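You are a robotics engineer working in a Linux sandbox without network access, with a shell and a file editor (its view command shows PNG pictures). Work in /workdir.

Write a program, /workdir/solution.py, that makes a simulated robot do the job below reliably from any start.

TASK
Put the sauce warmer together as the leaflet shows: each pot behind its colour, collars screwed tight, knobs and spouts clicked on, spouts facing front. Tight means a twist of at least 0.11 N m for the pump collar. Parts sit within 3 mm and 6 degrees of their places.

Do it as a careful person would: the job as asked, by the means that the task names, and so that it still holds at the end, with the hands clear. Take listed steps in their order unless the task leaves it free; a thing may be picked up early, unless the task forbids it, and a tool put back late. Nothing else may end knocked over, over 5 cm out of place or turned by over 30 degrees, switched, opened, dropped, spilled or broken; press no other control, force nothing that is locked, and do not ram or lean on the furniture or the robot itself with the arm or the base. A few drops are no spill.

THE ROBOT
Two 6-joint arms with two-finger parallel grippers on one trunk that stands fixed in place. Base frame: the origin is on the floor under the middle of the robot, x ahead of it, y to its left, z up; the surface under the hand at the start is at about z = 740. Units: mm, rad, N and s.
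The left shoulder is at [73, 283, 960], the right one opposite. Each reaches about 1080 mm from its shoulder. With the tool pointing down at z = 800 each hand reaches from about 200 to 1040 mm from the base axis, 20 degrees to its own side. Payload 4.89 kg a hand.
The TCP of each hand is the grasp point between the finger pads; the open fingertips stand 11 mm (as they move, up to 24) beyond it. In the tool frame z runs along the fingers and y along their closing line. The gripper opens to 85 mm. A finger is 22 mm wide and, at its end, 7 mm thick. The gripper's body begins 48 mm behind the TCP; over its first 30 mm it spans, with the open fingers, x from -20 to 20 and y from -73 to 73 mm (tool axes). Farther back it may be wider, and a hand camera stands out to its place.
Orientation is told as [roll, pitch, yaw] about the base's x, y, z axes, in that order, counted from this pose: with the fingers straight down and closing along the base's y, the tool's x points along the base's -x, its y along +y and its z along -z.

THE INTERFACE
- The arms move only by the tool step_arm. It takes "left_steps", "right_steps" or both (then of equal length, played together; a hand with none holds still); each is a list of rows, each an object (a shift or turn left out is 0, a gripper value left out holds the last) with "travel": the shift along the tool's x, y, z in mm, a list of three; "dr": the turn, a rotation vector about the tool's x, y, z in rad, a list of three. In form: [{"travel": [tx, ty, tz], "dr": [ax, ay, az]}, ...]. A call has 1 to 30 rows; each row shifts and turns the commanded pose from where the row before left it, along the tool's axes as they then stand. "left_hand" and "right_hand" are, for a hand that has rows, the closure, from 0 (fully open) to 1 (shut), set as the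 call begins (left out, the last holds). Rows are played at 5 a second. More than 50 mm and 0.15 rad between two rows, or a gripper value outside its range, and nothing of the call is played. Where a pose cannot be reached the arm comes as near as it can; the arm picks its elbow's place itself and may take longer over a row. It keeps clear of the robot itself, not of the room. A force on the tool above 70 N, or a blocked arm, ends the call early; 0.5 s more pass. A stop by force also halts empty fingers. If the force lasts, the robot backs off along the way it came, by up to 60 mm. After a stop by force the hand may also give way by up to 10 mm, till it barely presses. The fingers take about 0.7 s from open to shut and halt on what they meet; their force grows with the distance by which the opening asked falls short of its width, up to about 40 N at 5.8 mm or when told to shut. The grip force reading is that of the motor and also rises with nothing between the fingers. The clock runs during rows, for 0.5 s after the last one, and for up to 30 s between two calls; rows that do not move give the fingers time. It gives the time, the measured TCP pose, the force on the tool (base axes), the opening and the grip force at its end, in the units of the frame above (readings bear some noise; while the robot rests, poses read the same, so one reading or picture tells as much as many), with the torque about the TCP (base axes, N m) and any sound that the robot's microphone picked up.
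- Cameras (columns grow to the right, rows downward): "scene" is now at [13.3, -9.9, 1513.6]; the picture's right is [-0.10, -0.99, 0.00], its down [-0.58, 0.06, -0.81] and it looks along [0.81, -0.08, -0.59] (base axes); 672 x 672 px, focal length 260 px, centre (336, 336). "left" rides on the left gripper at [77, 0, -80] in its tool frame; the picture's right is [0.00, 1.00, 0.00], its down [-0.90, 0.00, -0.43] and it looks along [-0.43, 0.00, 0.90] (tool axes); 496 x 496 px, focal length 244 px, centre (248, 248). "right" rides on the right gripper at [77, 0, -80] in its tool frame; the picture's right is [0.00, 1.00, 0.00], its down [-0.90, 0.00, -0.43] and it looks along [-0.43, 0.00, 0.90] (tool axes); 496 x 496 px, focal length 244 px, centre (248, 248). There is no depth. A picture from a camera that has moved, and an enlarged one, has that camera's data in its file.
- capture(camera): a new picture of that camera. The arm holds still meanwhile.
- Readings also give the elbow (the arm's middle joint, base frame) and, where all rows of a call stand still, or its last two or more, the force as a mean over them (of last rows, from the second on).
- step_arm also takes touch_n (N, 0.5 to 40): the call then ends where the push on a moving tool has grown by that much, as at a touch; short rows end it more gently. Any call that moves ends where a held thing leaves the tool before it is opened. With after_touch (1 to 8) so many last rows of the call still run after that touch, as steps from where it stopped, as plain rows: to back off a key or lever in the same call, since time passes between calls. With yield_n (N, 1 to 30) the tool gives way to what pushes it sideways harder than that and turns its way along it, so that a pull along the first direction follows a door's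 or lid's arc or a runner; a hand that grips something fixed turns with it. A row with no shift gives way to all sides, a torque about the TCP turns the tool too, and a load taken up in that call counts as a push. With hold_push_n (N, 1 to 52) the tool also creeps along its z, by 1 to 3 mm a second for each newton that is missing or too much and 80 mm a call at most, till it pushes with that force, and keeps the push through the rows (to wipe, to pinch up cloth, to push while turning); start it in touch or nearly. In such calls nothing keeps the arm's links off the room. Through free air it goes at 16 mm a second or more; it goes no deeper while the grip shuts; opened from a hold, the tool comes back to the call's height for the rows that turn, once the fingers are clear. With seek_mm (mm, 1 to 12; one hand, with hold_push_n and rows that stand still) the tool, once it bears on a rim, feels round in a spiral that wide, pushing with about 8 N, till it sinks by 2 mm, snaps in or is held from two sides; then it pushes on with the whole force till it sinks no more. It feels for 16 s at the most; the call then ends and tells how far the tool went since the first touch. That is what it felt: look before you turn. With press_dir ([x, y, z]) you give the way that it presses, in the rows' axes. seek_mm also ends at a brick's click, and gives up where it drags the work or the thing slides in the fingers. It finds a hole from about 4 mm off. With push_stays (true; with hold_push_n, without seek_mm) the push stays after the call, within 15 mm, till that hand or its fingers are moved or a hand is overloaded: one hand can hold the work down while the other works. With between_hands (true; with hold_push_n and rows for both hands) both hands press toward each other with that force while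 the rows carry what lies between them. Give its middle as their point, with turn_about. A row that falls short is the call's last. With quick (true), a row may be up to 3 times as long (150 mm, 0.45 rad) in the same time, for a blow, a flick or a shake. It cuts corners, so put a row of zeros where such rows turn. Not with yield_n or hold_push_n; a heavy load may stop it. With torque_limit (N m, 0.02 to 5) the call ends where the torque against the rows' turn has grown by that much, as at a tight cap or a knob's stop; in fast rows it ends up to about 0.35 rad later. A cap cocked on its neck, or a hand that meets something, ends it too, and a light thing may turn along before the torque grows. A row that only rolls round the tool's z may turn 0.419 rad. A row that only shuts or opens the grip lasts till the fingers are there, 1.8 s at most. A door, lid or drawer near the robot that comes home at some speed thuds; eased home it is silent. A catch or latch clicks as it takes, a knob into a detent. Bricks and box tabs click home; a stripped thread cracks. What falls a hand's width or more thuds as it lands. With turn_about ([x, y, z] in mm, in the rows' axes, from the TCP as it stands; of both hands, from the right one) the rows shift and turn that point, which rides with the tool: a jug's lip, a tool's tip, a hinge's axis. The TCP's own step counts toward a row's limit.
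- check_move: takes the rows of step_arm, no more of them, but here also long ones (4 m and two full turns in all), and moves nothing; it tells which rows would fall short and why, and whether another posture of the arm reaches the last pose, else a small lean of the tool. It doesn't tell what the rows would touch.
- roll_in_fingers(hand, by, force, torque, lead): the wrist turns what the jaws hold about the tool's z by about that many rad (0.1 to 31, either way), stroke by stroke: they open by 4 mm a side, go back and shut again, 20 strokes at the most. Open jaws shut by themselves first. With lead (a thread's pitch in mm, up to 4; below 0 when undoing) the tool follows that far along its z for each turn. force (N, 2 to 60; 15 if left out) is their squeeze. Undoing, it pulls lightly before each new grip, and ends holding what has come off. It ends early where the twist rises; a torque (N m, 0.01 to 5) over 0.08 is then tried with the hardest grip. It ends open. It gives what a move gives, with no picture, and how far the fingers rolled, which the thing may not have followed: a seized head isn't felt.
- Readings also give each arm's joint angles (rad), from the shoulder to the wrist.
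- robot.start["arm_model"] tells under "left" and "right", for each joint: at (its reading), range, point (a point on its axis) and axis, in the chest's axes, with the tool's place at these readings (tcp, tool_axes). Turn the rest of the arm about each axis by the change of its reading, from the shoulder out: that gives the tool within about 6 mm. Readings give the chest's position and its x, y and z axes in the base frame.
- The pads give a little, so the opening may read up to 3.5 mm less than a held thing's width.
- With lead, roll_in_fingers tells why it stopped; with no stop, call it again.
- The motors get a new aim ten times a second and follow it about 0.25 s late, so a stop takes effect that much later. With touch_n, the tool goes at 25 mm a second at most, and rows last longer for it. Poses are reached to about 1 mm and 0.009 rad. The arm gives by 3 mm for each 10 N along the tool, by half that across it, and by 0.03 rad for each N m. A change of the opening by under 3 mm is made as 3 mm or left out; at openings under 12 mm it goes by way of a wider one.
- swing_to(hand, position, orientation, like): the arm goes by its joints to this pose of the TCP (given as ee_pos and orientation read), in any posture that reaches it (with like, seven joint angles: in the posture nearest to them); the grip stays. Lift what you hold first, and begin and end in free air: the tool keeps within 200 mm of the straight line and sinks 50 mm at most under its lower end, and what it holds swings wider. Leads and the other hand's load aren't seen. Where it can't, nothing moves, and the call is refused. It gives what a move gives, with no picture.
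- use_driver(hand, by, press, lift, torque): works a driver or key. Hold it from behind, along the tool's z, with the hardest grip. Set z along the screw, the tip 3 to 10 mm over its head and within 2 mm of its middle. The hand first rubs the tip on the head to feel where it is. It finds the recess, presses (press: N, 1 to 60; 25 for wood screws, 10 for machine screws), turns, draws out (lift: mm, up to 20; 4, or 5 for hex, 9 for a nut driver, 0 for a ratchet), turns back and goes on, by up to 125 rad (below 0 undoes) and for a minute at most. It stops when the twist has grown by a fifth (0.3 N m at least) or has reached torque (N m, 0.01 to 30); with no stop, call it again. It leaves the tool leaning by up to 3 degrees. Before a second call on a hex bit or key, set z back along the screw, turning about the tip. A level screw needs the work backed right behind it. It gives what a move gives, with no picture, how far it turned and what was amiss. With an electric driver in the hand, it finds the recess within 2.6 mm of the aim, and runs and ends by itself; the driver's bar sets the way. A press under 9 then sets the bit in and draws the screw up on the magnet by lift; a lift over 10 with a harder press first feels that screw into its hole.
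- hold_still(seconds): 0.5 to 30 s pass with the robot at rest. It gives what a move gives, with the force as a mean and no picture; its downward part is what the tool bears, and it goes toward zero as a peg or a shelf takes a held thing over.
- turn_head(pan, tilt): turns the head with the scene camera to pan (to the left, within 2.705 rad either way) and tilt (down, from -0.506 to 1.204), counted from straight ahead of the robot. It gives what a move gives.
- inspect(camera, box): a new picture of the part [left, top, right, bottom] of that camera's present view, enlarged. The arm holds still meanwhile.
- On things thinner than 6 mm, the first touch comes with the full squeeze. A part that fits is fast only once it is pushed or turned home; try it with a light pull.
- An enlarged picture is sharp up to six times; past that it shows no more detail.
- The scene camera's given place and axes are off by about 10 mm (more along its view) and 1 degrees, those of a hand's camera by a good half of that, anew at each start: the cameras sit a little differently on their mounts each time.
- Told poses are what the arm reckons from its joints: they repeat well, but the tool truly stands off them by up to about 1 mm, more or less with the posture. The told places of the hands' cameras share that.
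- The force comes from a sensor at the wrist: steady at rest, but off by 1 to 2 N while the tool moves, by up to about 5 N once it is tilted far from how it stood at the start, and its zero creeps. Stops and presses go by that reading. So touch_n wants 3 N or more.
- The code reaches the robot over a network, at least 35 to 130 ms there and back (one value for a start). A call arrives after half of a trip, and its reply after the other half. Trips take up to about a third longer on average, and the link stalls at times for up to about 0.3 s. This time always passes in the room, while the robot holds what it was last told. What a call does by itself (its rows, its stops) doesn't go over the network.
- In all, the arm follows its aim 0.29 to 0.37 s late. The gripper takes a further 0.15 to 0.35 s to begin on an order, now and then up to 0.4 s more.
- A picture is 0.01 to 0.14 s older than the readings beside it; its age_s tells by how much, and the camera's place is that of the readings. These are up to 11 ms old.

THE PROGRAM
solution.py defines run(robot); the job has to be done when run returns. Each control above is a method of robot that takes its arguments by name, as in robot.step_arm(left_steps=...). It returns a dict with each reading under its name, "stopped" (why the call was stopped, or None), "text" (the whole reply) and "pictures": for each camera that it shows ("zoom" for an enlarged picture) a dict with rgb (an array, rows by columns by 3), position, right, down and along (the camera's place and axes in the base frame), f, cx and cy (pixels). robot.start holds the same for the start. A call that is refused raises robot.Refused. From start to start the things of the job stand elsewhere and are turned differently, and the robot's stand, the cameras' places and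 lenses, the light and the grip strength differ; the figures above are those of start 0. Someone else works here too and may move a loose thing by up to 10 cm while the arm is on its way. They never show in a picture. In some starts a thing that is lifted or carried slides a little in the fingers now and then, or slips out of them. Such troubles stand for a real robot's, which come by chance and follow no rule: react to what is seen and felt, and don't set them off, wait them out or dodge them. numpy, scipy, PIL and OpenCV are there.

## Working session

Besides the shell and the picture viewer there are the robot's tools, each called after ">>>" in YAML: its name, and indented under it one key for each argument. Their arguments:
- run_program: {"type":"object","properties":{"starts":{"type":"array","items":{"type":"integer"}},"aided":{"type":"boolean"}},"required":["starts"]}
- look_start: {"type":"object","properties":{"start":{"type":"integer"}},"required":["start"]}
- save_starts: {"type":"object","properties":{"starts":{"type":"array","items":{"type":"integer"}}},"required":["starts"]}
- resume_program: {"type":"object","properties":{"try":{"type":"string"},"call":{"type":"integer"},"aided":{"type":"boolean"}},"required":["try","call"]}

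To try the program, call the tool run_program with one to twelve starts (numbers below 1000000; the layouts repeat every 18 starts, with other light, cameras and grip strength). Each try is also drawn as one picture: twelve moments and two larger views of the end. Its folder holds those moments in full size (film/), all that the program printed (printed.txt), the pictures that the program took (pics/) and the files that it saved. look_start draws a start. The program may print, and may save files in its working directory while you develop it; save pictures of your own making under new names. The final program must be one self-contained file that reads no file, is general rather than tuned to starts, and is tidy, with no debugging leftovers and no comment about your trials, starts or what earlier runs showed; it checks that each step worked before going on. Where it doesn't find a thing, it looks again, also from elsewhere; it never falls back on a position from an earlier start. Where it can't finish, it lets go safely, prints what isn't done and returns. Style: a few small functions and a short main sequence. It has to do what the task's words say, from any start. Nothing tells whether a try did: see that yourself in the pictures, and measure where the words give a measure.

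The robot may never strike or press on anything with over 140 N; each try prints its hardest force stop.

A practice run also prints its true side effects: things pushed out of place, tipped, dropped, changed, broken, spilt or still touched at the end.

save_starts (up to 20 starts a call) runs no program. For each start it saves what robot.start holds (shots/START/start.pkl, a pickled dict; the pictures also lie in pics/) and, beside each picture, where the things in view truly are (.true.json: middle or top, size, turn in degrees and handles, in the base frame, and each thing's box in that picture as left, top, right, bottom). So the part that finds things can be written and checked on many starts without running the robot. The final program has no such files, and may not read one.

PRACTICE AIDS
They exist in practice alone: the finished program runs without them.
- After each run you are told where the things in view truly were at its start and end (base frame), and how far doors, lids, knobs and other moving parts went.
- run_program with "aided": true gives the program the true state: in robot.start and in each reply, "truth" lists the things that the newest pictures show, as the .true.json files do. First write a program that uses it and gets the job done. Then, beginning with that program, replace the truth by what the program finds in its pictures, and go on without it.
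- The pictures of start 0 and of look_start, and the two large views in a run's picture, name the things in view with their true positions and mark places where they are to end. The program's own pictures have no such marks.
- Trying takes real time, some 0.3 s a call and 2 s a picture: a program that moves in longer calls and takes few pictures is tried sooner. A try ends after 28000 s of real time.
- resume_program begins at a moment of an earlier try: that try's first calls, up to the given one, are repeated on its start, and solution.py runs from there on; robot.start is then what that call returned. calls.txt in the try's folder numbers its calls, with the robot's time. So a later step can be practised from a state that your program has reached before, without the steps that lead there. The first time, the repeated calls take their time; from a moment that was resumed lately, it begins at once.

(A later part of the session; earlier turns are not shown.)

```bash
cd /workdir && cat src/f_survey.py dev/debug.py
```

```text
# ---------------------------------------------------------------- the bench and what stands on it

@dataclass(eq=False)
class Well:
    name: str
    y: float
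    parts: dict


class Bench:
    def __init__(self, robot):
        self.arms = [Arm(robot, "left"), Arm(robot, "right")]
        self.head = Head(robot)
        self.housing, self.wells, self.things = None, [], []
        self.lost = []      # things as they were last known
        self.places = []    # well on the table: between and a little behind the things as they first stood
        self.first_sights = []

    @property
    def seated(self):
        return [part for well in self.wells for part in well.parts.values()]

    @property
    def carrier(self):
        return next((arm for arm in self.arms if arm.held), None)

    def loose(self, shape):
        taken = self.seated + [arm.held for arm in self.arms]
        return [thing for thing in self.things if thing.shape is shape and thing not in taken]

    def lacks(self, shape):
        return sum(thing.shape is shape for thing in self.things) < 2

    def gone(self, shape):
        return [thing for thing in self.lost if thing.shape is shape]

    def besides(self, part):
        return [thing for thing in self.things if thing is not part]

    def forget(self, thing):
        self.things.remove(thing)
        self.lost.append(thing)

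    def travel(self, arm, goal):
        self.park(but=arm)
        arm.go(*route(arm, goal, self.things))

    def park(self, but=None):
        for arm in self.arms:
            if arm is not but and apart(arm.pose, arm.home) > 20:
                arm.go(*route(arm, arm.home, self.things))

    def visit(self, point, distance, turn=0.0, aim=0.35):
        """Brings the camera of a free hand over the point, and gives that arm."""
        arms = sorted((arm for arm in self.arms if not arm.held), key=lambda arm: apart(arm.pose, frame(point)))
        poses = [(arm, vantage(arm, point, turn, tilt + abs(turn) / 3, distance, aim))
                 for tilt, arm in product((0, 0.15, 0.3, 0.45, 0.6), arms)]
        arm, pose = max(poses, key=lambda pair: min(pair[0].slack(pair[1]), 10))
        self.park(but=arm)
        arm.move(*route(arm, pose, self.things)[:-1])
        return arm

    def flank(self, arm):
        """Brings the other hand's camera to where it sees this arm's load from the side, and gives that arm."""
        other, hand = self.arms[arm.sign > 0], hand_shape(0, 60).cloud[::5]

        def merit(pose):
            gap = cdist(apply(pose, hand), apply(arm.pose, hand)).min()
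            return min(0, other.slack(pose), gap - 60) + abs(np.sin(facing(pose) - facing(arm.pose)))

        poses = [vantage(other, arm.held.middle, arm.sign * turn, tilt, 340)
                 for tilt, turn in product((0.55, 0.8), np.arange(-0.3, 1.4, 0.2))]
        for pose in sorted(poses, key=merit, reverse=True)[:6]:
            with suppress(Trouble):
                other.move(*route(other, pose, self.things))
                break
        return other

    def look(self, camera, *subjects, margin=8):
        """A picture of these things."""
        blockers = [thing for thing in self.things if (thing,) != subjects] + [arm.fingers for arm in self.arms]
        return camera.look(np.vstack([thing.cloud for thing in subjects]), blockers, margin)


def entry(well, step):
    """The pose of the part as it first meets the one that takes it."""
    mouth = np.add(step.mouth, (0, well.y * (step.into is HOUSING), 0))
    return upright(*apply(well.parts[step.into].pose, mouth), yaw_of(well.parts[HOUSING].pose))


def seat(part):
    """The pose in which a part rests in the well for which it is meant."""
    step = STEPS[part.shape]
    return upright(*raised(entry(part.well, step), -step.depth - step.sinks)[:3, 3], yaw_of(part.pose))


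def region(centre, half, height=110):
    return centre + np.array(list(product((-half, half), (-half, half), (0, height))))


def vantage(arm, point, turn, tilt, distance, aim=0.35):
    """The tool pose from which the hand's camera sees the point; a small aim keeps the fingers out of the picture."""
    pose = tool_pose(point, arm.heading(point) + turn, tilt + 0.35 - aim, 0)
    return shifted(pose, point - apply(pose, arm.mount[:3, 3] + distance * np.array([-np.sin(aim), 0, np.cos(aim)])))


def find_housing(bench):
    centre = np.array([840, 80, TABLE])
    view = bench.head.look(region(centre, 420))
    sureness, pose = spot(view, HOUSING, centre, 300)[0]
    if sureness < SURE:
        raise Trouble("the housing is not to be seen")
    bench.housing = Thing(HOUSING, pose)
    bench.things = [bench.housing]
    bench.wells = [Well(name, y, {HOUSING: bench.housing}) for name, y in zip(("left", "right"), WELLS)]
    view.blockers = list(bench.things)
    bench.things += [Thing(LEAFLET, pose) for _, pose in spot(view, LEAFLET, pose[:3, 3] + (180, 0, 0), 120)[:1]]


def calibrate_hand(bench, arm):
    """Finds the camera's true mounting from several views of the housing, and makes both arms agree on its pose."""
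    housing, views = bench.housing, []
    for turn, tilt in ((0, 0.3), (0.9, 0.35), (0, 0.8), (-0.9, 0.35)):
        poses = (vantage(arm, housing.place + 70 * UP, turn, tilt + more, 290) for more in (0, 0.15, 0.3))
        bench.travel(arm, max(poses, key=lambda pose: min(arm.slack(pose), 5)))
        views.append(arm.look(housing.cloud, [arm.fingers], margin=20))
    pose = spot(views[0], HOUSING, np.r_[housing.place[:2], TABLE], 60)[0][1]
    for reach in (14, 5, 2):
        quality, pose = fit(views, HOUSING, upright(*pose[:2, 3], TABLE, yaw_of(pose)), (9, 9, 1, 0, 0, 0.1), reach,
                            mount_slack=(6, 6, 6, 0.012, 0.012, 0.012))
    if quality < 0.8:
        raise Trouble("the views of the housing do not agree")
    if arm is bench.arms[0]:
        housing.pose = upright(*pose[:2, 3], TABLE, yaw_of(pose))
    arm.mount, error = inv(arm.pose) @ views[-1].camera, housing.place - pose[:3, 3]
    arm.pose, arm.bias = shifted(arm.pose, error), arm.bias + error


def calibrate_head(bench):
    """Corrects the scene camera by the housing's known pose."""
    bench.park()
    housing, fits = bench.housing, []
    view = bench.head.look(housing.cloud, margin=50)
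    seen = spot(view, HOUSING, np.r_[housing.place[:2], TABLE], 60)[0][1]
    rough, ray = shifted(view.camera, housing.place - seen[:3, 3]), unit(view.focus - view.eye)
    for higher, nearer in product((0, -3, 3), (0, -15, 15)):
        view.camera = shifted(rough, higher * UP + nearer * ray)
        for reach in (6, 2):
            quality, _ = fit([view], HOUSING, housing.pose, np.zeros(6), reach, mount_slack=(15, 15, 15, 0.02, 0.02, 0.02))
        fits.append((quality, view.camera))
    bench.head.camera = max(fits, key=first)[1]


def sightings(bench, view, shape):
    """Where the view seems to show this shape standing: on the draining blocks or on the table."""
    centre, seats = np.r_[view.focus[:2], TABLE], {PLUNGER: [(0, 0, 4)], SPOUT: [(0, y, 24) for y in PEGS]}.get(shape)
    if not seats:
        return spot(view, shape, centre, 170)
    blocks = [block for block in bench.loose(BLOCK) if np.abs(block.place - centre).max() < 170
              and all(apart(block.pose, part.pose) > 60 for part in bench.loose(shape))]
    fits = [max((settle([view], shape, block.pose @ frame(seat), reach, loose=0) for seat in seats for reach in (3, 7)), key=first)
            for block in blocks]
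    return [(0.6 * quality, pose) for quality, pose in fits]


def have_room(bench, things, avoided=()):
    """Those of the things whose room is not taken up by others; a block's holes are free."""
    blocks = bench.loose(BLOCK)
    pierced, solid = Relief(blocks, 0), Relief({*bench.things, *avoided} - set(blocks), 0)
    holes = [apply(block.pose, (0, y, 0))[:2] for block in blocks for y in (0, *PEGS)] or [(0, 0)]

    def taken(points):
        return (solid.headroom(points) < -5) | (pierced.headroom(points) < -5) & (cdist(points[:, :2], holes).min(1) > 13)

    return [thing for thing in things if taken(thing.cloud).mean() < 0.2]


def gather(bench, sights, shape):
    """Notes the standing things of this shape that the pictures show and that are not known yet."""
    least, hits = {POT: 0.5, COLLAR: 0.5, BLOCK: 0.5, KNOB: 0.6}.get(shape, SURE), []
    for view in sights:
        view.blockers += [thing for thing in bench.things if thing not in view.blockers]
        hits += [hit for hit in sightings(bench, view, shape) if first(hit) > least]
    for _, pose in distinct(hits, 15):
        if bench.lacks(shape):
            bench.things += have_room(bench, [Thing(shape, pose)], bench.gone(shape))


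def likely(bench, views, shape, centre):
    """Ways in which a part of this shape may lie near centre; first those that explain most of the pictures."""
    def levels(points):
        by_blocks = points[blocks.headroom(points) < 0]
        return np.vstack([points - np.outer(warmer.headroom(points), UP), *(by_blocks + z * UP for z in (6, 12, 18, 24))])

    warmer, blocks = Relief(bench.seated, 0), Relief(bench.loose(BLOCK), 30)
    hits = search(views, shape, centre, 38, shape.attitudes, levels)
    parts = have_room(bench, [Thing(shape, pose) for _, pose in hits[:2000]])[:300]
    return sorted(parts, key=lambda part: -np.sum(shown(views, part, 2) - 0.25))


def best_fit(bench, views, parts):
    """Fits each of these guesses, and gives the one that explains most, with its sureness."""
    fits = []
    for part in parts:
        quality, part.pose = settle(views, part.shape, part.pose, 5, loose=20)
        bits = shown(views, part, 1)
        if quality and have_room(bench, [part]):
            fits.append((quality * np.sum(bits - 0.25), quality * bits.mean(), part))
    return max(fits, key=first, default=(0, 0, None))[1:]


def see_around(bench, shape, point):
    """Looks closely from three sides, and notes the part if it lies in any way near this point of the table."""
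    centre, size = np.r_[point[:2], TABLE], np.ptp(shape.cloud, axis=0).max()
    height = 0.6 * size - Relief(bench.seated, 20).headroom(centre[None])[0]
    arms = (bench.visit(centre + height / 2 * UP, 240, turn) for turn in (-0.9, 0, 0.9))
    views = [arm.look(region(centre, 15 + size / 2, height), [*bench.things, arm.fingers], 0) for arm in arms]
    sureness, part = best_fit(bench, views, likely(bench, views, shape, centre)[:16])
    if sureness > 0.2:
        tipped = (frame(part.middle, turn) @ shifted(part.pose, -part.middle) for turn in 0.15 * np.r_[np.eye(3), -np.eye(3)])
        sureness, part = best_fit(bench, views, [part, *(Thing(shape, pose) for pose in tipped)])
    if sureness > 0.32:
        if shape is SPRING and part.pose[:3, 2] @ (-0.3, 0, 1) < 0:    # either end will do as its top
            part.pose = part.pose @ frame((0, 0, 70), (np.pi, 0, 0))
        if lean_of(part.pose) < 0.04:
            part.pose = upright(*part.place, yaw_of(part.pose))
        bench.things.append(part)


def see_in_place(bench, lost):
    """Notes a part that was lost over its place as seated, if it is seen there."""
    if not lost.well or lost.shape in lost.well.parts or (lost.shape is SPOUT and not lost.clicked):
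        return
    if apart(lost.pose, seat(lost)) < 25:
        lost.pose = seat(lost)
        if lost.shape is SPRING or refit([bench.look(bench.visit(lost.middle, 260), lost)], lost):
            lost.well.parts[lost.shape] = lost
            bench.things.append(lost)


def find_lost(bench, sights, lost):
    """Looks for a part in its place, where it was last, where the table has changed, and where the head cannot see."""
    shape, last = lost.shape, np.r_[lost.middle[:2], TABLE]
    changes = [(300, frame(last))] + [change for view, before in zip(sights, bench.first_sights)
                                      for change in new_edges(view, before, set(bench.things) - set(bench.loose(BLOCK)))]
    changes = [(amount / (100 + apart(pose, lost.pose)), pose) for amount, pose in changes if amount > 100 and pose[0, 3] > 560]
    around = last + 70 * np.array(sorted(product(range(-3, 4), range(-3, 4), [0]), key=np.linalg.norm)[1:])
    looks = [partial(see_around, bench, shape, pose[:3, 3]) for _, pose in distinct(changes, 25)[:5]]
    looks.insert(len(looks) * (shape is SPRING), partial(see_in_place, bench, lost))    # a spring cannot be seen in the pump
    looks += [partial(see_around, bench, shape, point) for point in around[covered(sights[0], bench.things, around + 15 * UP)][:10]]
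    for look in looks:
        if bench.lacks(shape):
            with suppress(Trouble):
                look()


def find_hidden(bench, shape):
    """Looks with the hands for a standing thing that the head has not seen."""
    for x, y in product((110, -130), (0, 220, -220, 440, -440)):
        if bench.lacks(shape):
            with suppress(Trouble):
                centre = bench.housing.place + (x, y, 0)
                arm = bench.visit(centre, 320, aim=0.1)
                gather(bench, [arm.look(region(centre, 150, 50), [*bench.things, arm.fingers], margin=0)], shape)


def take_stock(bench):
    """Looks, from ever new places, until two of each part are known."""
    missing = list(filter(bench.lacks, (POT, BODY, BLOCK, COLLAR, KNOB, PLUNGER, SPOUT, SPRING)))
    tiles = [np.array([x, y, TABLE]) for x in (700, 980) for y in (-340, -40, 260, 560)]
    sights = [bench.head.look(region(centre, 165), margin=0) for centre in tiles if missing]
    bench.first_sights = bench.first_sights or sights
    for shape in missing:
        if not (shape in (COLLAR, KNOB) and bench.gone(shape)):    # these may have turned over
            gather(bench, sights, shape)
    for shape in filter(bench.lacks, missing):
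        if shape in STEPS and bench.gone(shape):
            find_lost(bench, sights, bench.gone(shape)[-1])
        find_hidden(bench, shape)


def refit(views, thing):
    """Brings a resting thing's pose up to date and tells whether the pictures show it there."""
    for view in views:
        view.blockers = [other for other in view.blockers if other is not thing]
    fits = [settle(views, thing.shape, thing.pose, reach) for reach in (2, 5)]
    if max(map(first, fits)) < 0.8:
        guesses = distinct(search(views[:1], thing.shape, thing.place, 12, [attitude(thing.pose)]), 15)[:2]
        fits += [settle(views, thing.shape, guess) for _, guess in guesses]
    quality, pose = max(fits, key=lambda hit: first(hit) - 0.015 * apart(hit[1], thing.pose))
    for view in views:
        view.blockers.append(thing)
    if quality > GOOD:
        thing.pose = pose
    return quality > GOOD


def review(bench):
    """Follows the housing if it has moved, and forgets the loose things that are not seen in their places."""
    bench.park()
    housing, was = bench.housing, bench.housing.pose
    view = bench.head.look(region(housing.place, 230), bench.seated)
    if not refit([view], housing):
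        housing.pose = spot(view, HOUSING, np.r_[housing.place[:2], TABLE], 120)[0][1]
    for part in set(bench.seated) - {housing}:
        part.pose = housing.pose @ inv(was) @ part.pose
    for thing in [thing for shape in (BLOCK, *STEPS) for thing in bench.loose(shape)]:
        if not refit([bench.head.look(thing.cloud, bench.things, 20)], thing):
            bench.forget(thing)
    take_stock(bench)


def survey(bench):
    bench.park()
    find_housing(bench)
    for arm in bench.arms:
        calibrate_hand(bench, arm)
    calibrate_head(bench)
    take_stock(bench)
    middles = [thing.middle[:2] + (25, 0) for thing in bench.things if thing.shape is not LEAFLET]
    bench.places = [upright(*(a + b) / 2) for a, b in combinations_with_replacement(middles, 2)]


# ================================================================ development wrapper (not part of the final program)
import time, pickle, traceback, os, re, sys
np.set_printoptions(precision=2, suppress=True, linewidth=200)
DBG = dict(n=0, t=0, truth=[], views=0, calls=0, bench=None)
def log(*a):
    with open('log.txt', 'a') as f: print(f"[{DBG['calls']}|{DBG['t']:.0f}]", *a, file=f)
def pz(p): return f"({p[0,3]:.1f},{p[1,3]:.1f},{p[2,3]:.1f} y{np.degrees(yaw_of(p)):.1f} l{np.degrees(lean_of(p)):.1f})"
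KEYS = {'housing': 'housing', 'pot': ' pot', 'pump body': 'body', 'spring': 'spring', 'plunger': 'plunger', 'collar': 'collar', 'spout': 'spout', 'knob': 'knob'}
def truth_of(shape, pose):
    ts = [t for t in DBG['truth'] if KEYS.get(shape.name, '?') in t['name']]
    if not ts: return ''
    c = apply(pose, (-25.5 if shape is SPOUT else 0, 0, shape.cloud[:, 2].max() / 2)); pose = frame((0, 0, c[2]))
    t = min(ts, key=lambda t: np.linalg.norm(c[:2] - t['centre'][:2]))
    return f" | T d({c[0]-t['centre'][0]:.1f},{c[1]-t['centre'][1]:.1f},{pose[2,3]-t['centre'][2]:.1f}) y{(t['yaw']+270)%360-180:.0f} l{t['tilt']}"
class Spy:
    def __init__(s, robot): s.robot = robot; s.start = robot.start; s.Refused = robot.Refused
    def __getattr__(s, name):
        def call(**kw):
            r = getattr(s.robot, name)(**kw); DBG['calls'] += 1; DBG['t'] = r.get('time_s', DBG['t'])
            if r.get('truth'): DBG['truth'] = r['truth']
            if DBG['t'] > DBG.get('cap', 2400): raise SystemExit('time cap')
            if name == 'step_arm':
                side = 'left' if 'left_steps' in kw else 'right'
                extra = [l[:260] for l in r['text'].split('\n') if not l.startswith(('left_', 'right_', 'chest', 'time_s', 'head pan', 'left joints', 'right joints', 'stops so far: 0'))]
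                extra = '; '.join(extra).split('; the commanded')[0].replace('the force on the tool changed by as much as was asked', 'TOUCH')
                opts = {k: (round(v, 2) if isinstance(v, float) else v) for k, v in kw.items() if not k.endswith('_steps') and not isinstance(v, list)}
                log('   .', side[0], len(kw[side + '_steps']), *(f'{k.split("_")[-1 if "hand" in k else 0]}={v}' for k, v in opts.items()), r[side + '_ee_pos'], 'F', r[side + '_contact_force'], 'M', r[side + '_moment'][2], 'w', r[side + '_opening'], extra)
            return r
        return call
def keep(views, shape, guess, pose, tag):
    DBG['views'] += 1
    d = dict(tag=tag, shape=shape.name, guess=guess, pose=pose, views=[dict(png=cv2.imencode('.png', v.rgb.astype('u1'))[1], f=v.f, centre=v.centre, camera=v.camera, focus=v.focus,
        blockers=[(b.shape.name, b.shape.boxes if b.shape.name == 'hand' else None, b.pose) for b in v.blockers]) for v in views])
    os.makedirs('v', exist_ok=True); pickle.dump(d, open(f"v/{DBG['views']:03d}.pkl", 'wb')); return DBG['views']
_fit = fit
def fit(views, shape, guess, slack, reach=3.0, mount_slack=None):
    q, pose = _fit(views, shape, guess, slack, reach, mount_slack)
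    DBG.setdefault('fits', []).append((q, [copy.copy(v) for v in views], guess, pose))
    for v in DBG['fits'][-1][1]: v.blockers = list(v.blockers)
    DBG['fits'] = DBG['fits'][-60:]
    if mount_slack is not None and reach == 2: log('calib', keep(views, shape, guess, pose, 'calib'), pz(pose), f'q{q:.2f}', truth_of(shape, pose))
    return q, pose
import copy
def traced(name, thing_of):
    inner = globals()[name]
    def outer(*a, **k):
        DBG['fits'] = []; thing = thing_of(*a); before = thing.pose.copy()
        r = None
        try: r = inner(*a, **k); return r
        finally:
            if DBG['fits']:
                q, views, guess, pose = max(DBG['fits'], key=lambda f: f[0])
                if name == 'fit_held' and r: q, pose = r
                if name == 'refit' and r: pose = thing.pose
                log(' ', name.replace('fit_held', 'see_held' + '2' * (len(views) > 1)), thing.shape.name, keep(views, thing.shape, before, pose, name), pz(pose), 'moved', pose[:3, 3] - before[:3, 3], f'q{q:.2f}', truth_of(thing.shape, pose))
    globals()[name] = outer
traced('refit', lambda views, thing, *a: thing); traced('fit_held', lambda views, arm, *a: arm.held)
def announced(name, text):
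    inner = globals()[name]
    def outer(*a, **k):
        log('>', name, text(*a, **k))
        try: return inner(*a, **k)
        except Trouble as t:
            if not hasattr(t, 'seen'): log('!!! TROUBLE', t); t.seen = 1
            raise
    globals()[name] = outer
def _install(b, step, well):
    if DBG.get('last') != (step.shape, well.name): DBG['last'] = (step.shape, well.name); save_state(b, step, well)
    return f'{step.shape.name} {well.name}'
def save_state(b, step, well):
    pickle.dump(dict(things=[(t.shape.name, t.pose, t.clicked, [w.name for w in b.wells if t in w.parts.values()]) for t in b.things], mounts=[a.mount for a in b.arms], biases=[a.bias for a in b.arms], places=b.places, head=b.head.camera,
        calls=DBG['calls'], step=step.shape.name, well=well.name), open(f"state_{DBG['calls']}.pkl", 'wb'))
announced('install', _install)
for _n in ('survey', 'review', 'back_off', 'press_knob', 'aim_spout', 'see_in_place', 'find_hidden', 'set_down', 'see_nipple', 'take_stock'): announced(_n, lambda *a, **k: '')
def dump_truth(tag):
    for t in DBG['truth']: log('   TRUTH', tag, t['name'], t['centre'], t['foot_top_z'], 'y', t['yaw'], 'l', t['tilt'])
_review = review
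def review(bench):
    DBG['reviews'] = DBG.get('reviews', 0) + 1
    if DBG['reviews'] > DBG.get('most', 7): raise SystemError('enough')
    bench.park(); r = bench.head.robot.capture(camera='scene'); dump_truth('review'); _review(bench)
_orient = orient
def orient(view, pose):
    r = _orient(view, pose); _, _, g, w = match_edges(view, OUTLET, r, 1.0); log('  orient', pz(r), f'turned {np.degrees(wrap(yaw_of(r)-yaw_of(pose))):.0f} support {np.sum(np.sqrt(w) * np.exp(-g ** 2)):.0f} of {len(g)}'); return r
announced('pick_up', lambda b, p: f'{p.arm.name} cost {p.cost:.1f} tilt {np.arccos(min(1,-p.grasp[2,2])):.2f} world {np.arcsin(-(p.part.pose@p.grasp)[2,0]):.2f} w{p.step.width:.0f} at {apply(p.grasp,(0,0,24)).round()} yaw {facing(p.part.pose@p.grasp):.2f} spin {p.spin if p.spin is None else round(p.spin, 2)} {pz(p.part.pose)}')
announced('lay_hold', lambda b, w, a, p, g: p.shape.name)
announced('stroke', lambda b, w, s, low, by, *a, **k: f'{s.name} by {by:.2f} {k.get("limit","")}')
_gather = gather
def gather(bench, sights, shape):
    before = list(bench.things); DBG['sure'] = []
    if DBG.get('sights') is not sights: DBG['sights'] = sights; log('sights', [keep([v], shape, upright(*v.focus), upright(*v.focus), 'sight') for v in sights])
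    _gather(bench, sights, shape)
    log('gather', shape.name, *(pz(t.pose) for t in bench.things if t not in before), [round(float(s), 2) for s, _ in distinct(DBG['sure'], 20)[:4]])
_best_fit, _see_around = best_fit, see_around
def best_fit(bench, views, parts):
    r = _best_fit(bench, views, parts); DBG['best'] = (views, *r); return r
def see_around(bench, shape, point):
    n, t0 = len(bench.things), time.time(); _see_around(bench, shape, point); views, sure, part = DBG['best']
    pose = part.pose if part else upright(*point[:2])
    log('  see_around', shape.name, keep(views, shape, upright(*point[:2]), pose, 'see_around'), 'at', point[:2].round(), pz(pose), f'sure {sure:.2f}', 'noted' if len(bench.things) > n else 'NO', f'{time.time()-t0:.0f}s', truth_of(shape, pose))
_sightings = sightings
def sightings(*a):
    r = _sightings(*a); DBG['sure'] += r; return r
_Bench = Bench
def Bench(robot):
    DBG['bench'] = _Bench(robot); return DBG['bench']
_run = run
def run(robot):
    try: _run(Spy(robot))
    except BaseException: log('!!! CRASH', traceback.format_exc()); raise
    r = DBG['bench'].head.robot.capture(camera='scene'); dump_truth('end'); log('END')
_unlikeness = unlikeness
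def unlikeness(bench, pot, well):
    r = _unlikeness(bench, pot, well); log('unlikeness', pz(pot.pose), well.name, round(float(r), 2)); return r
```

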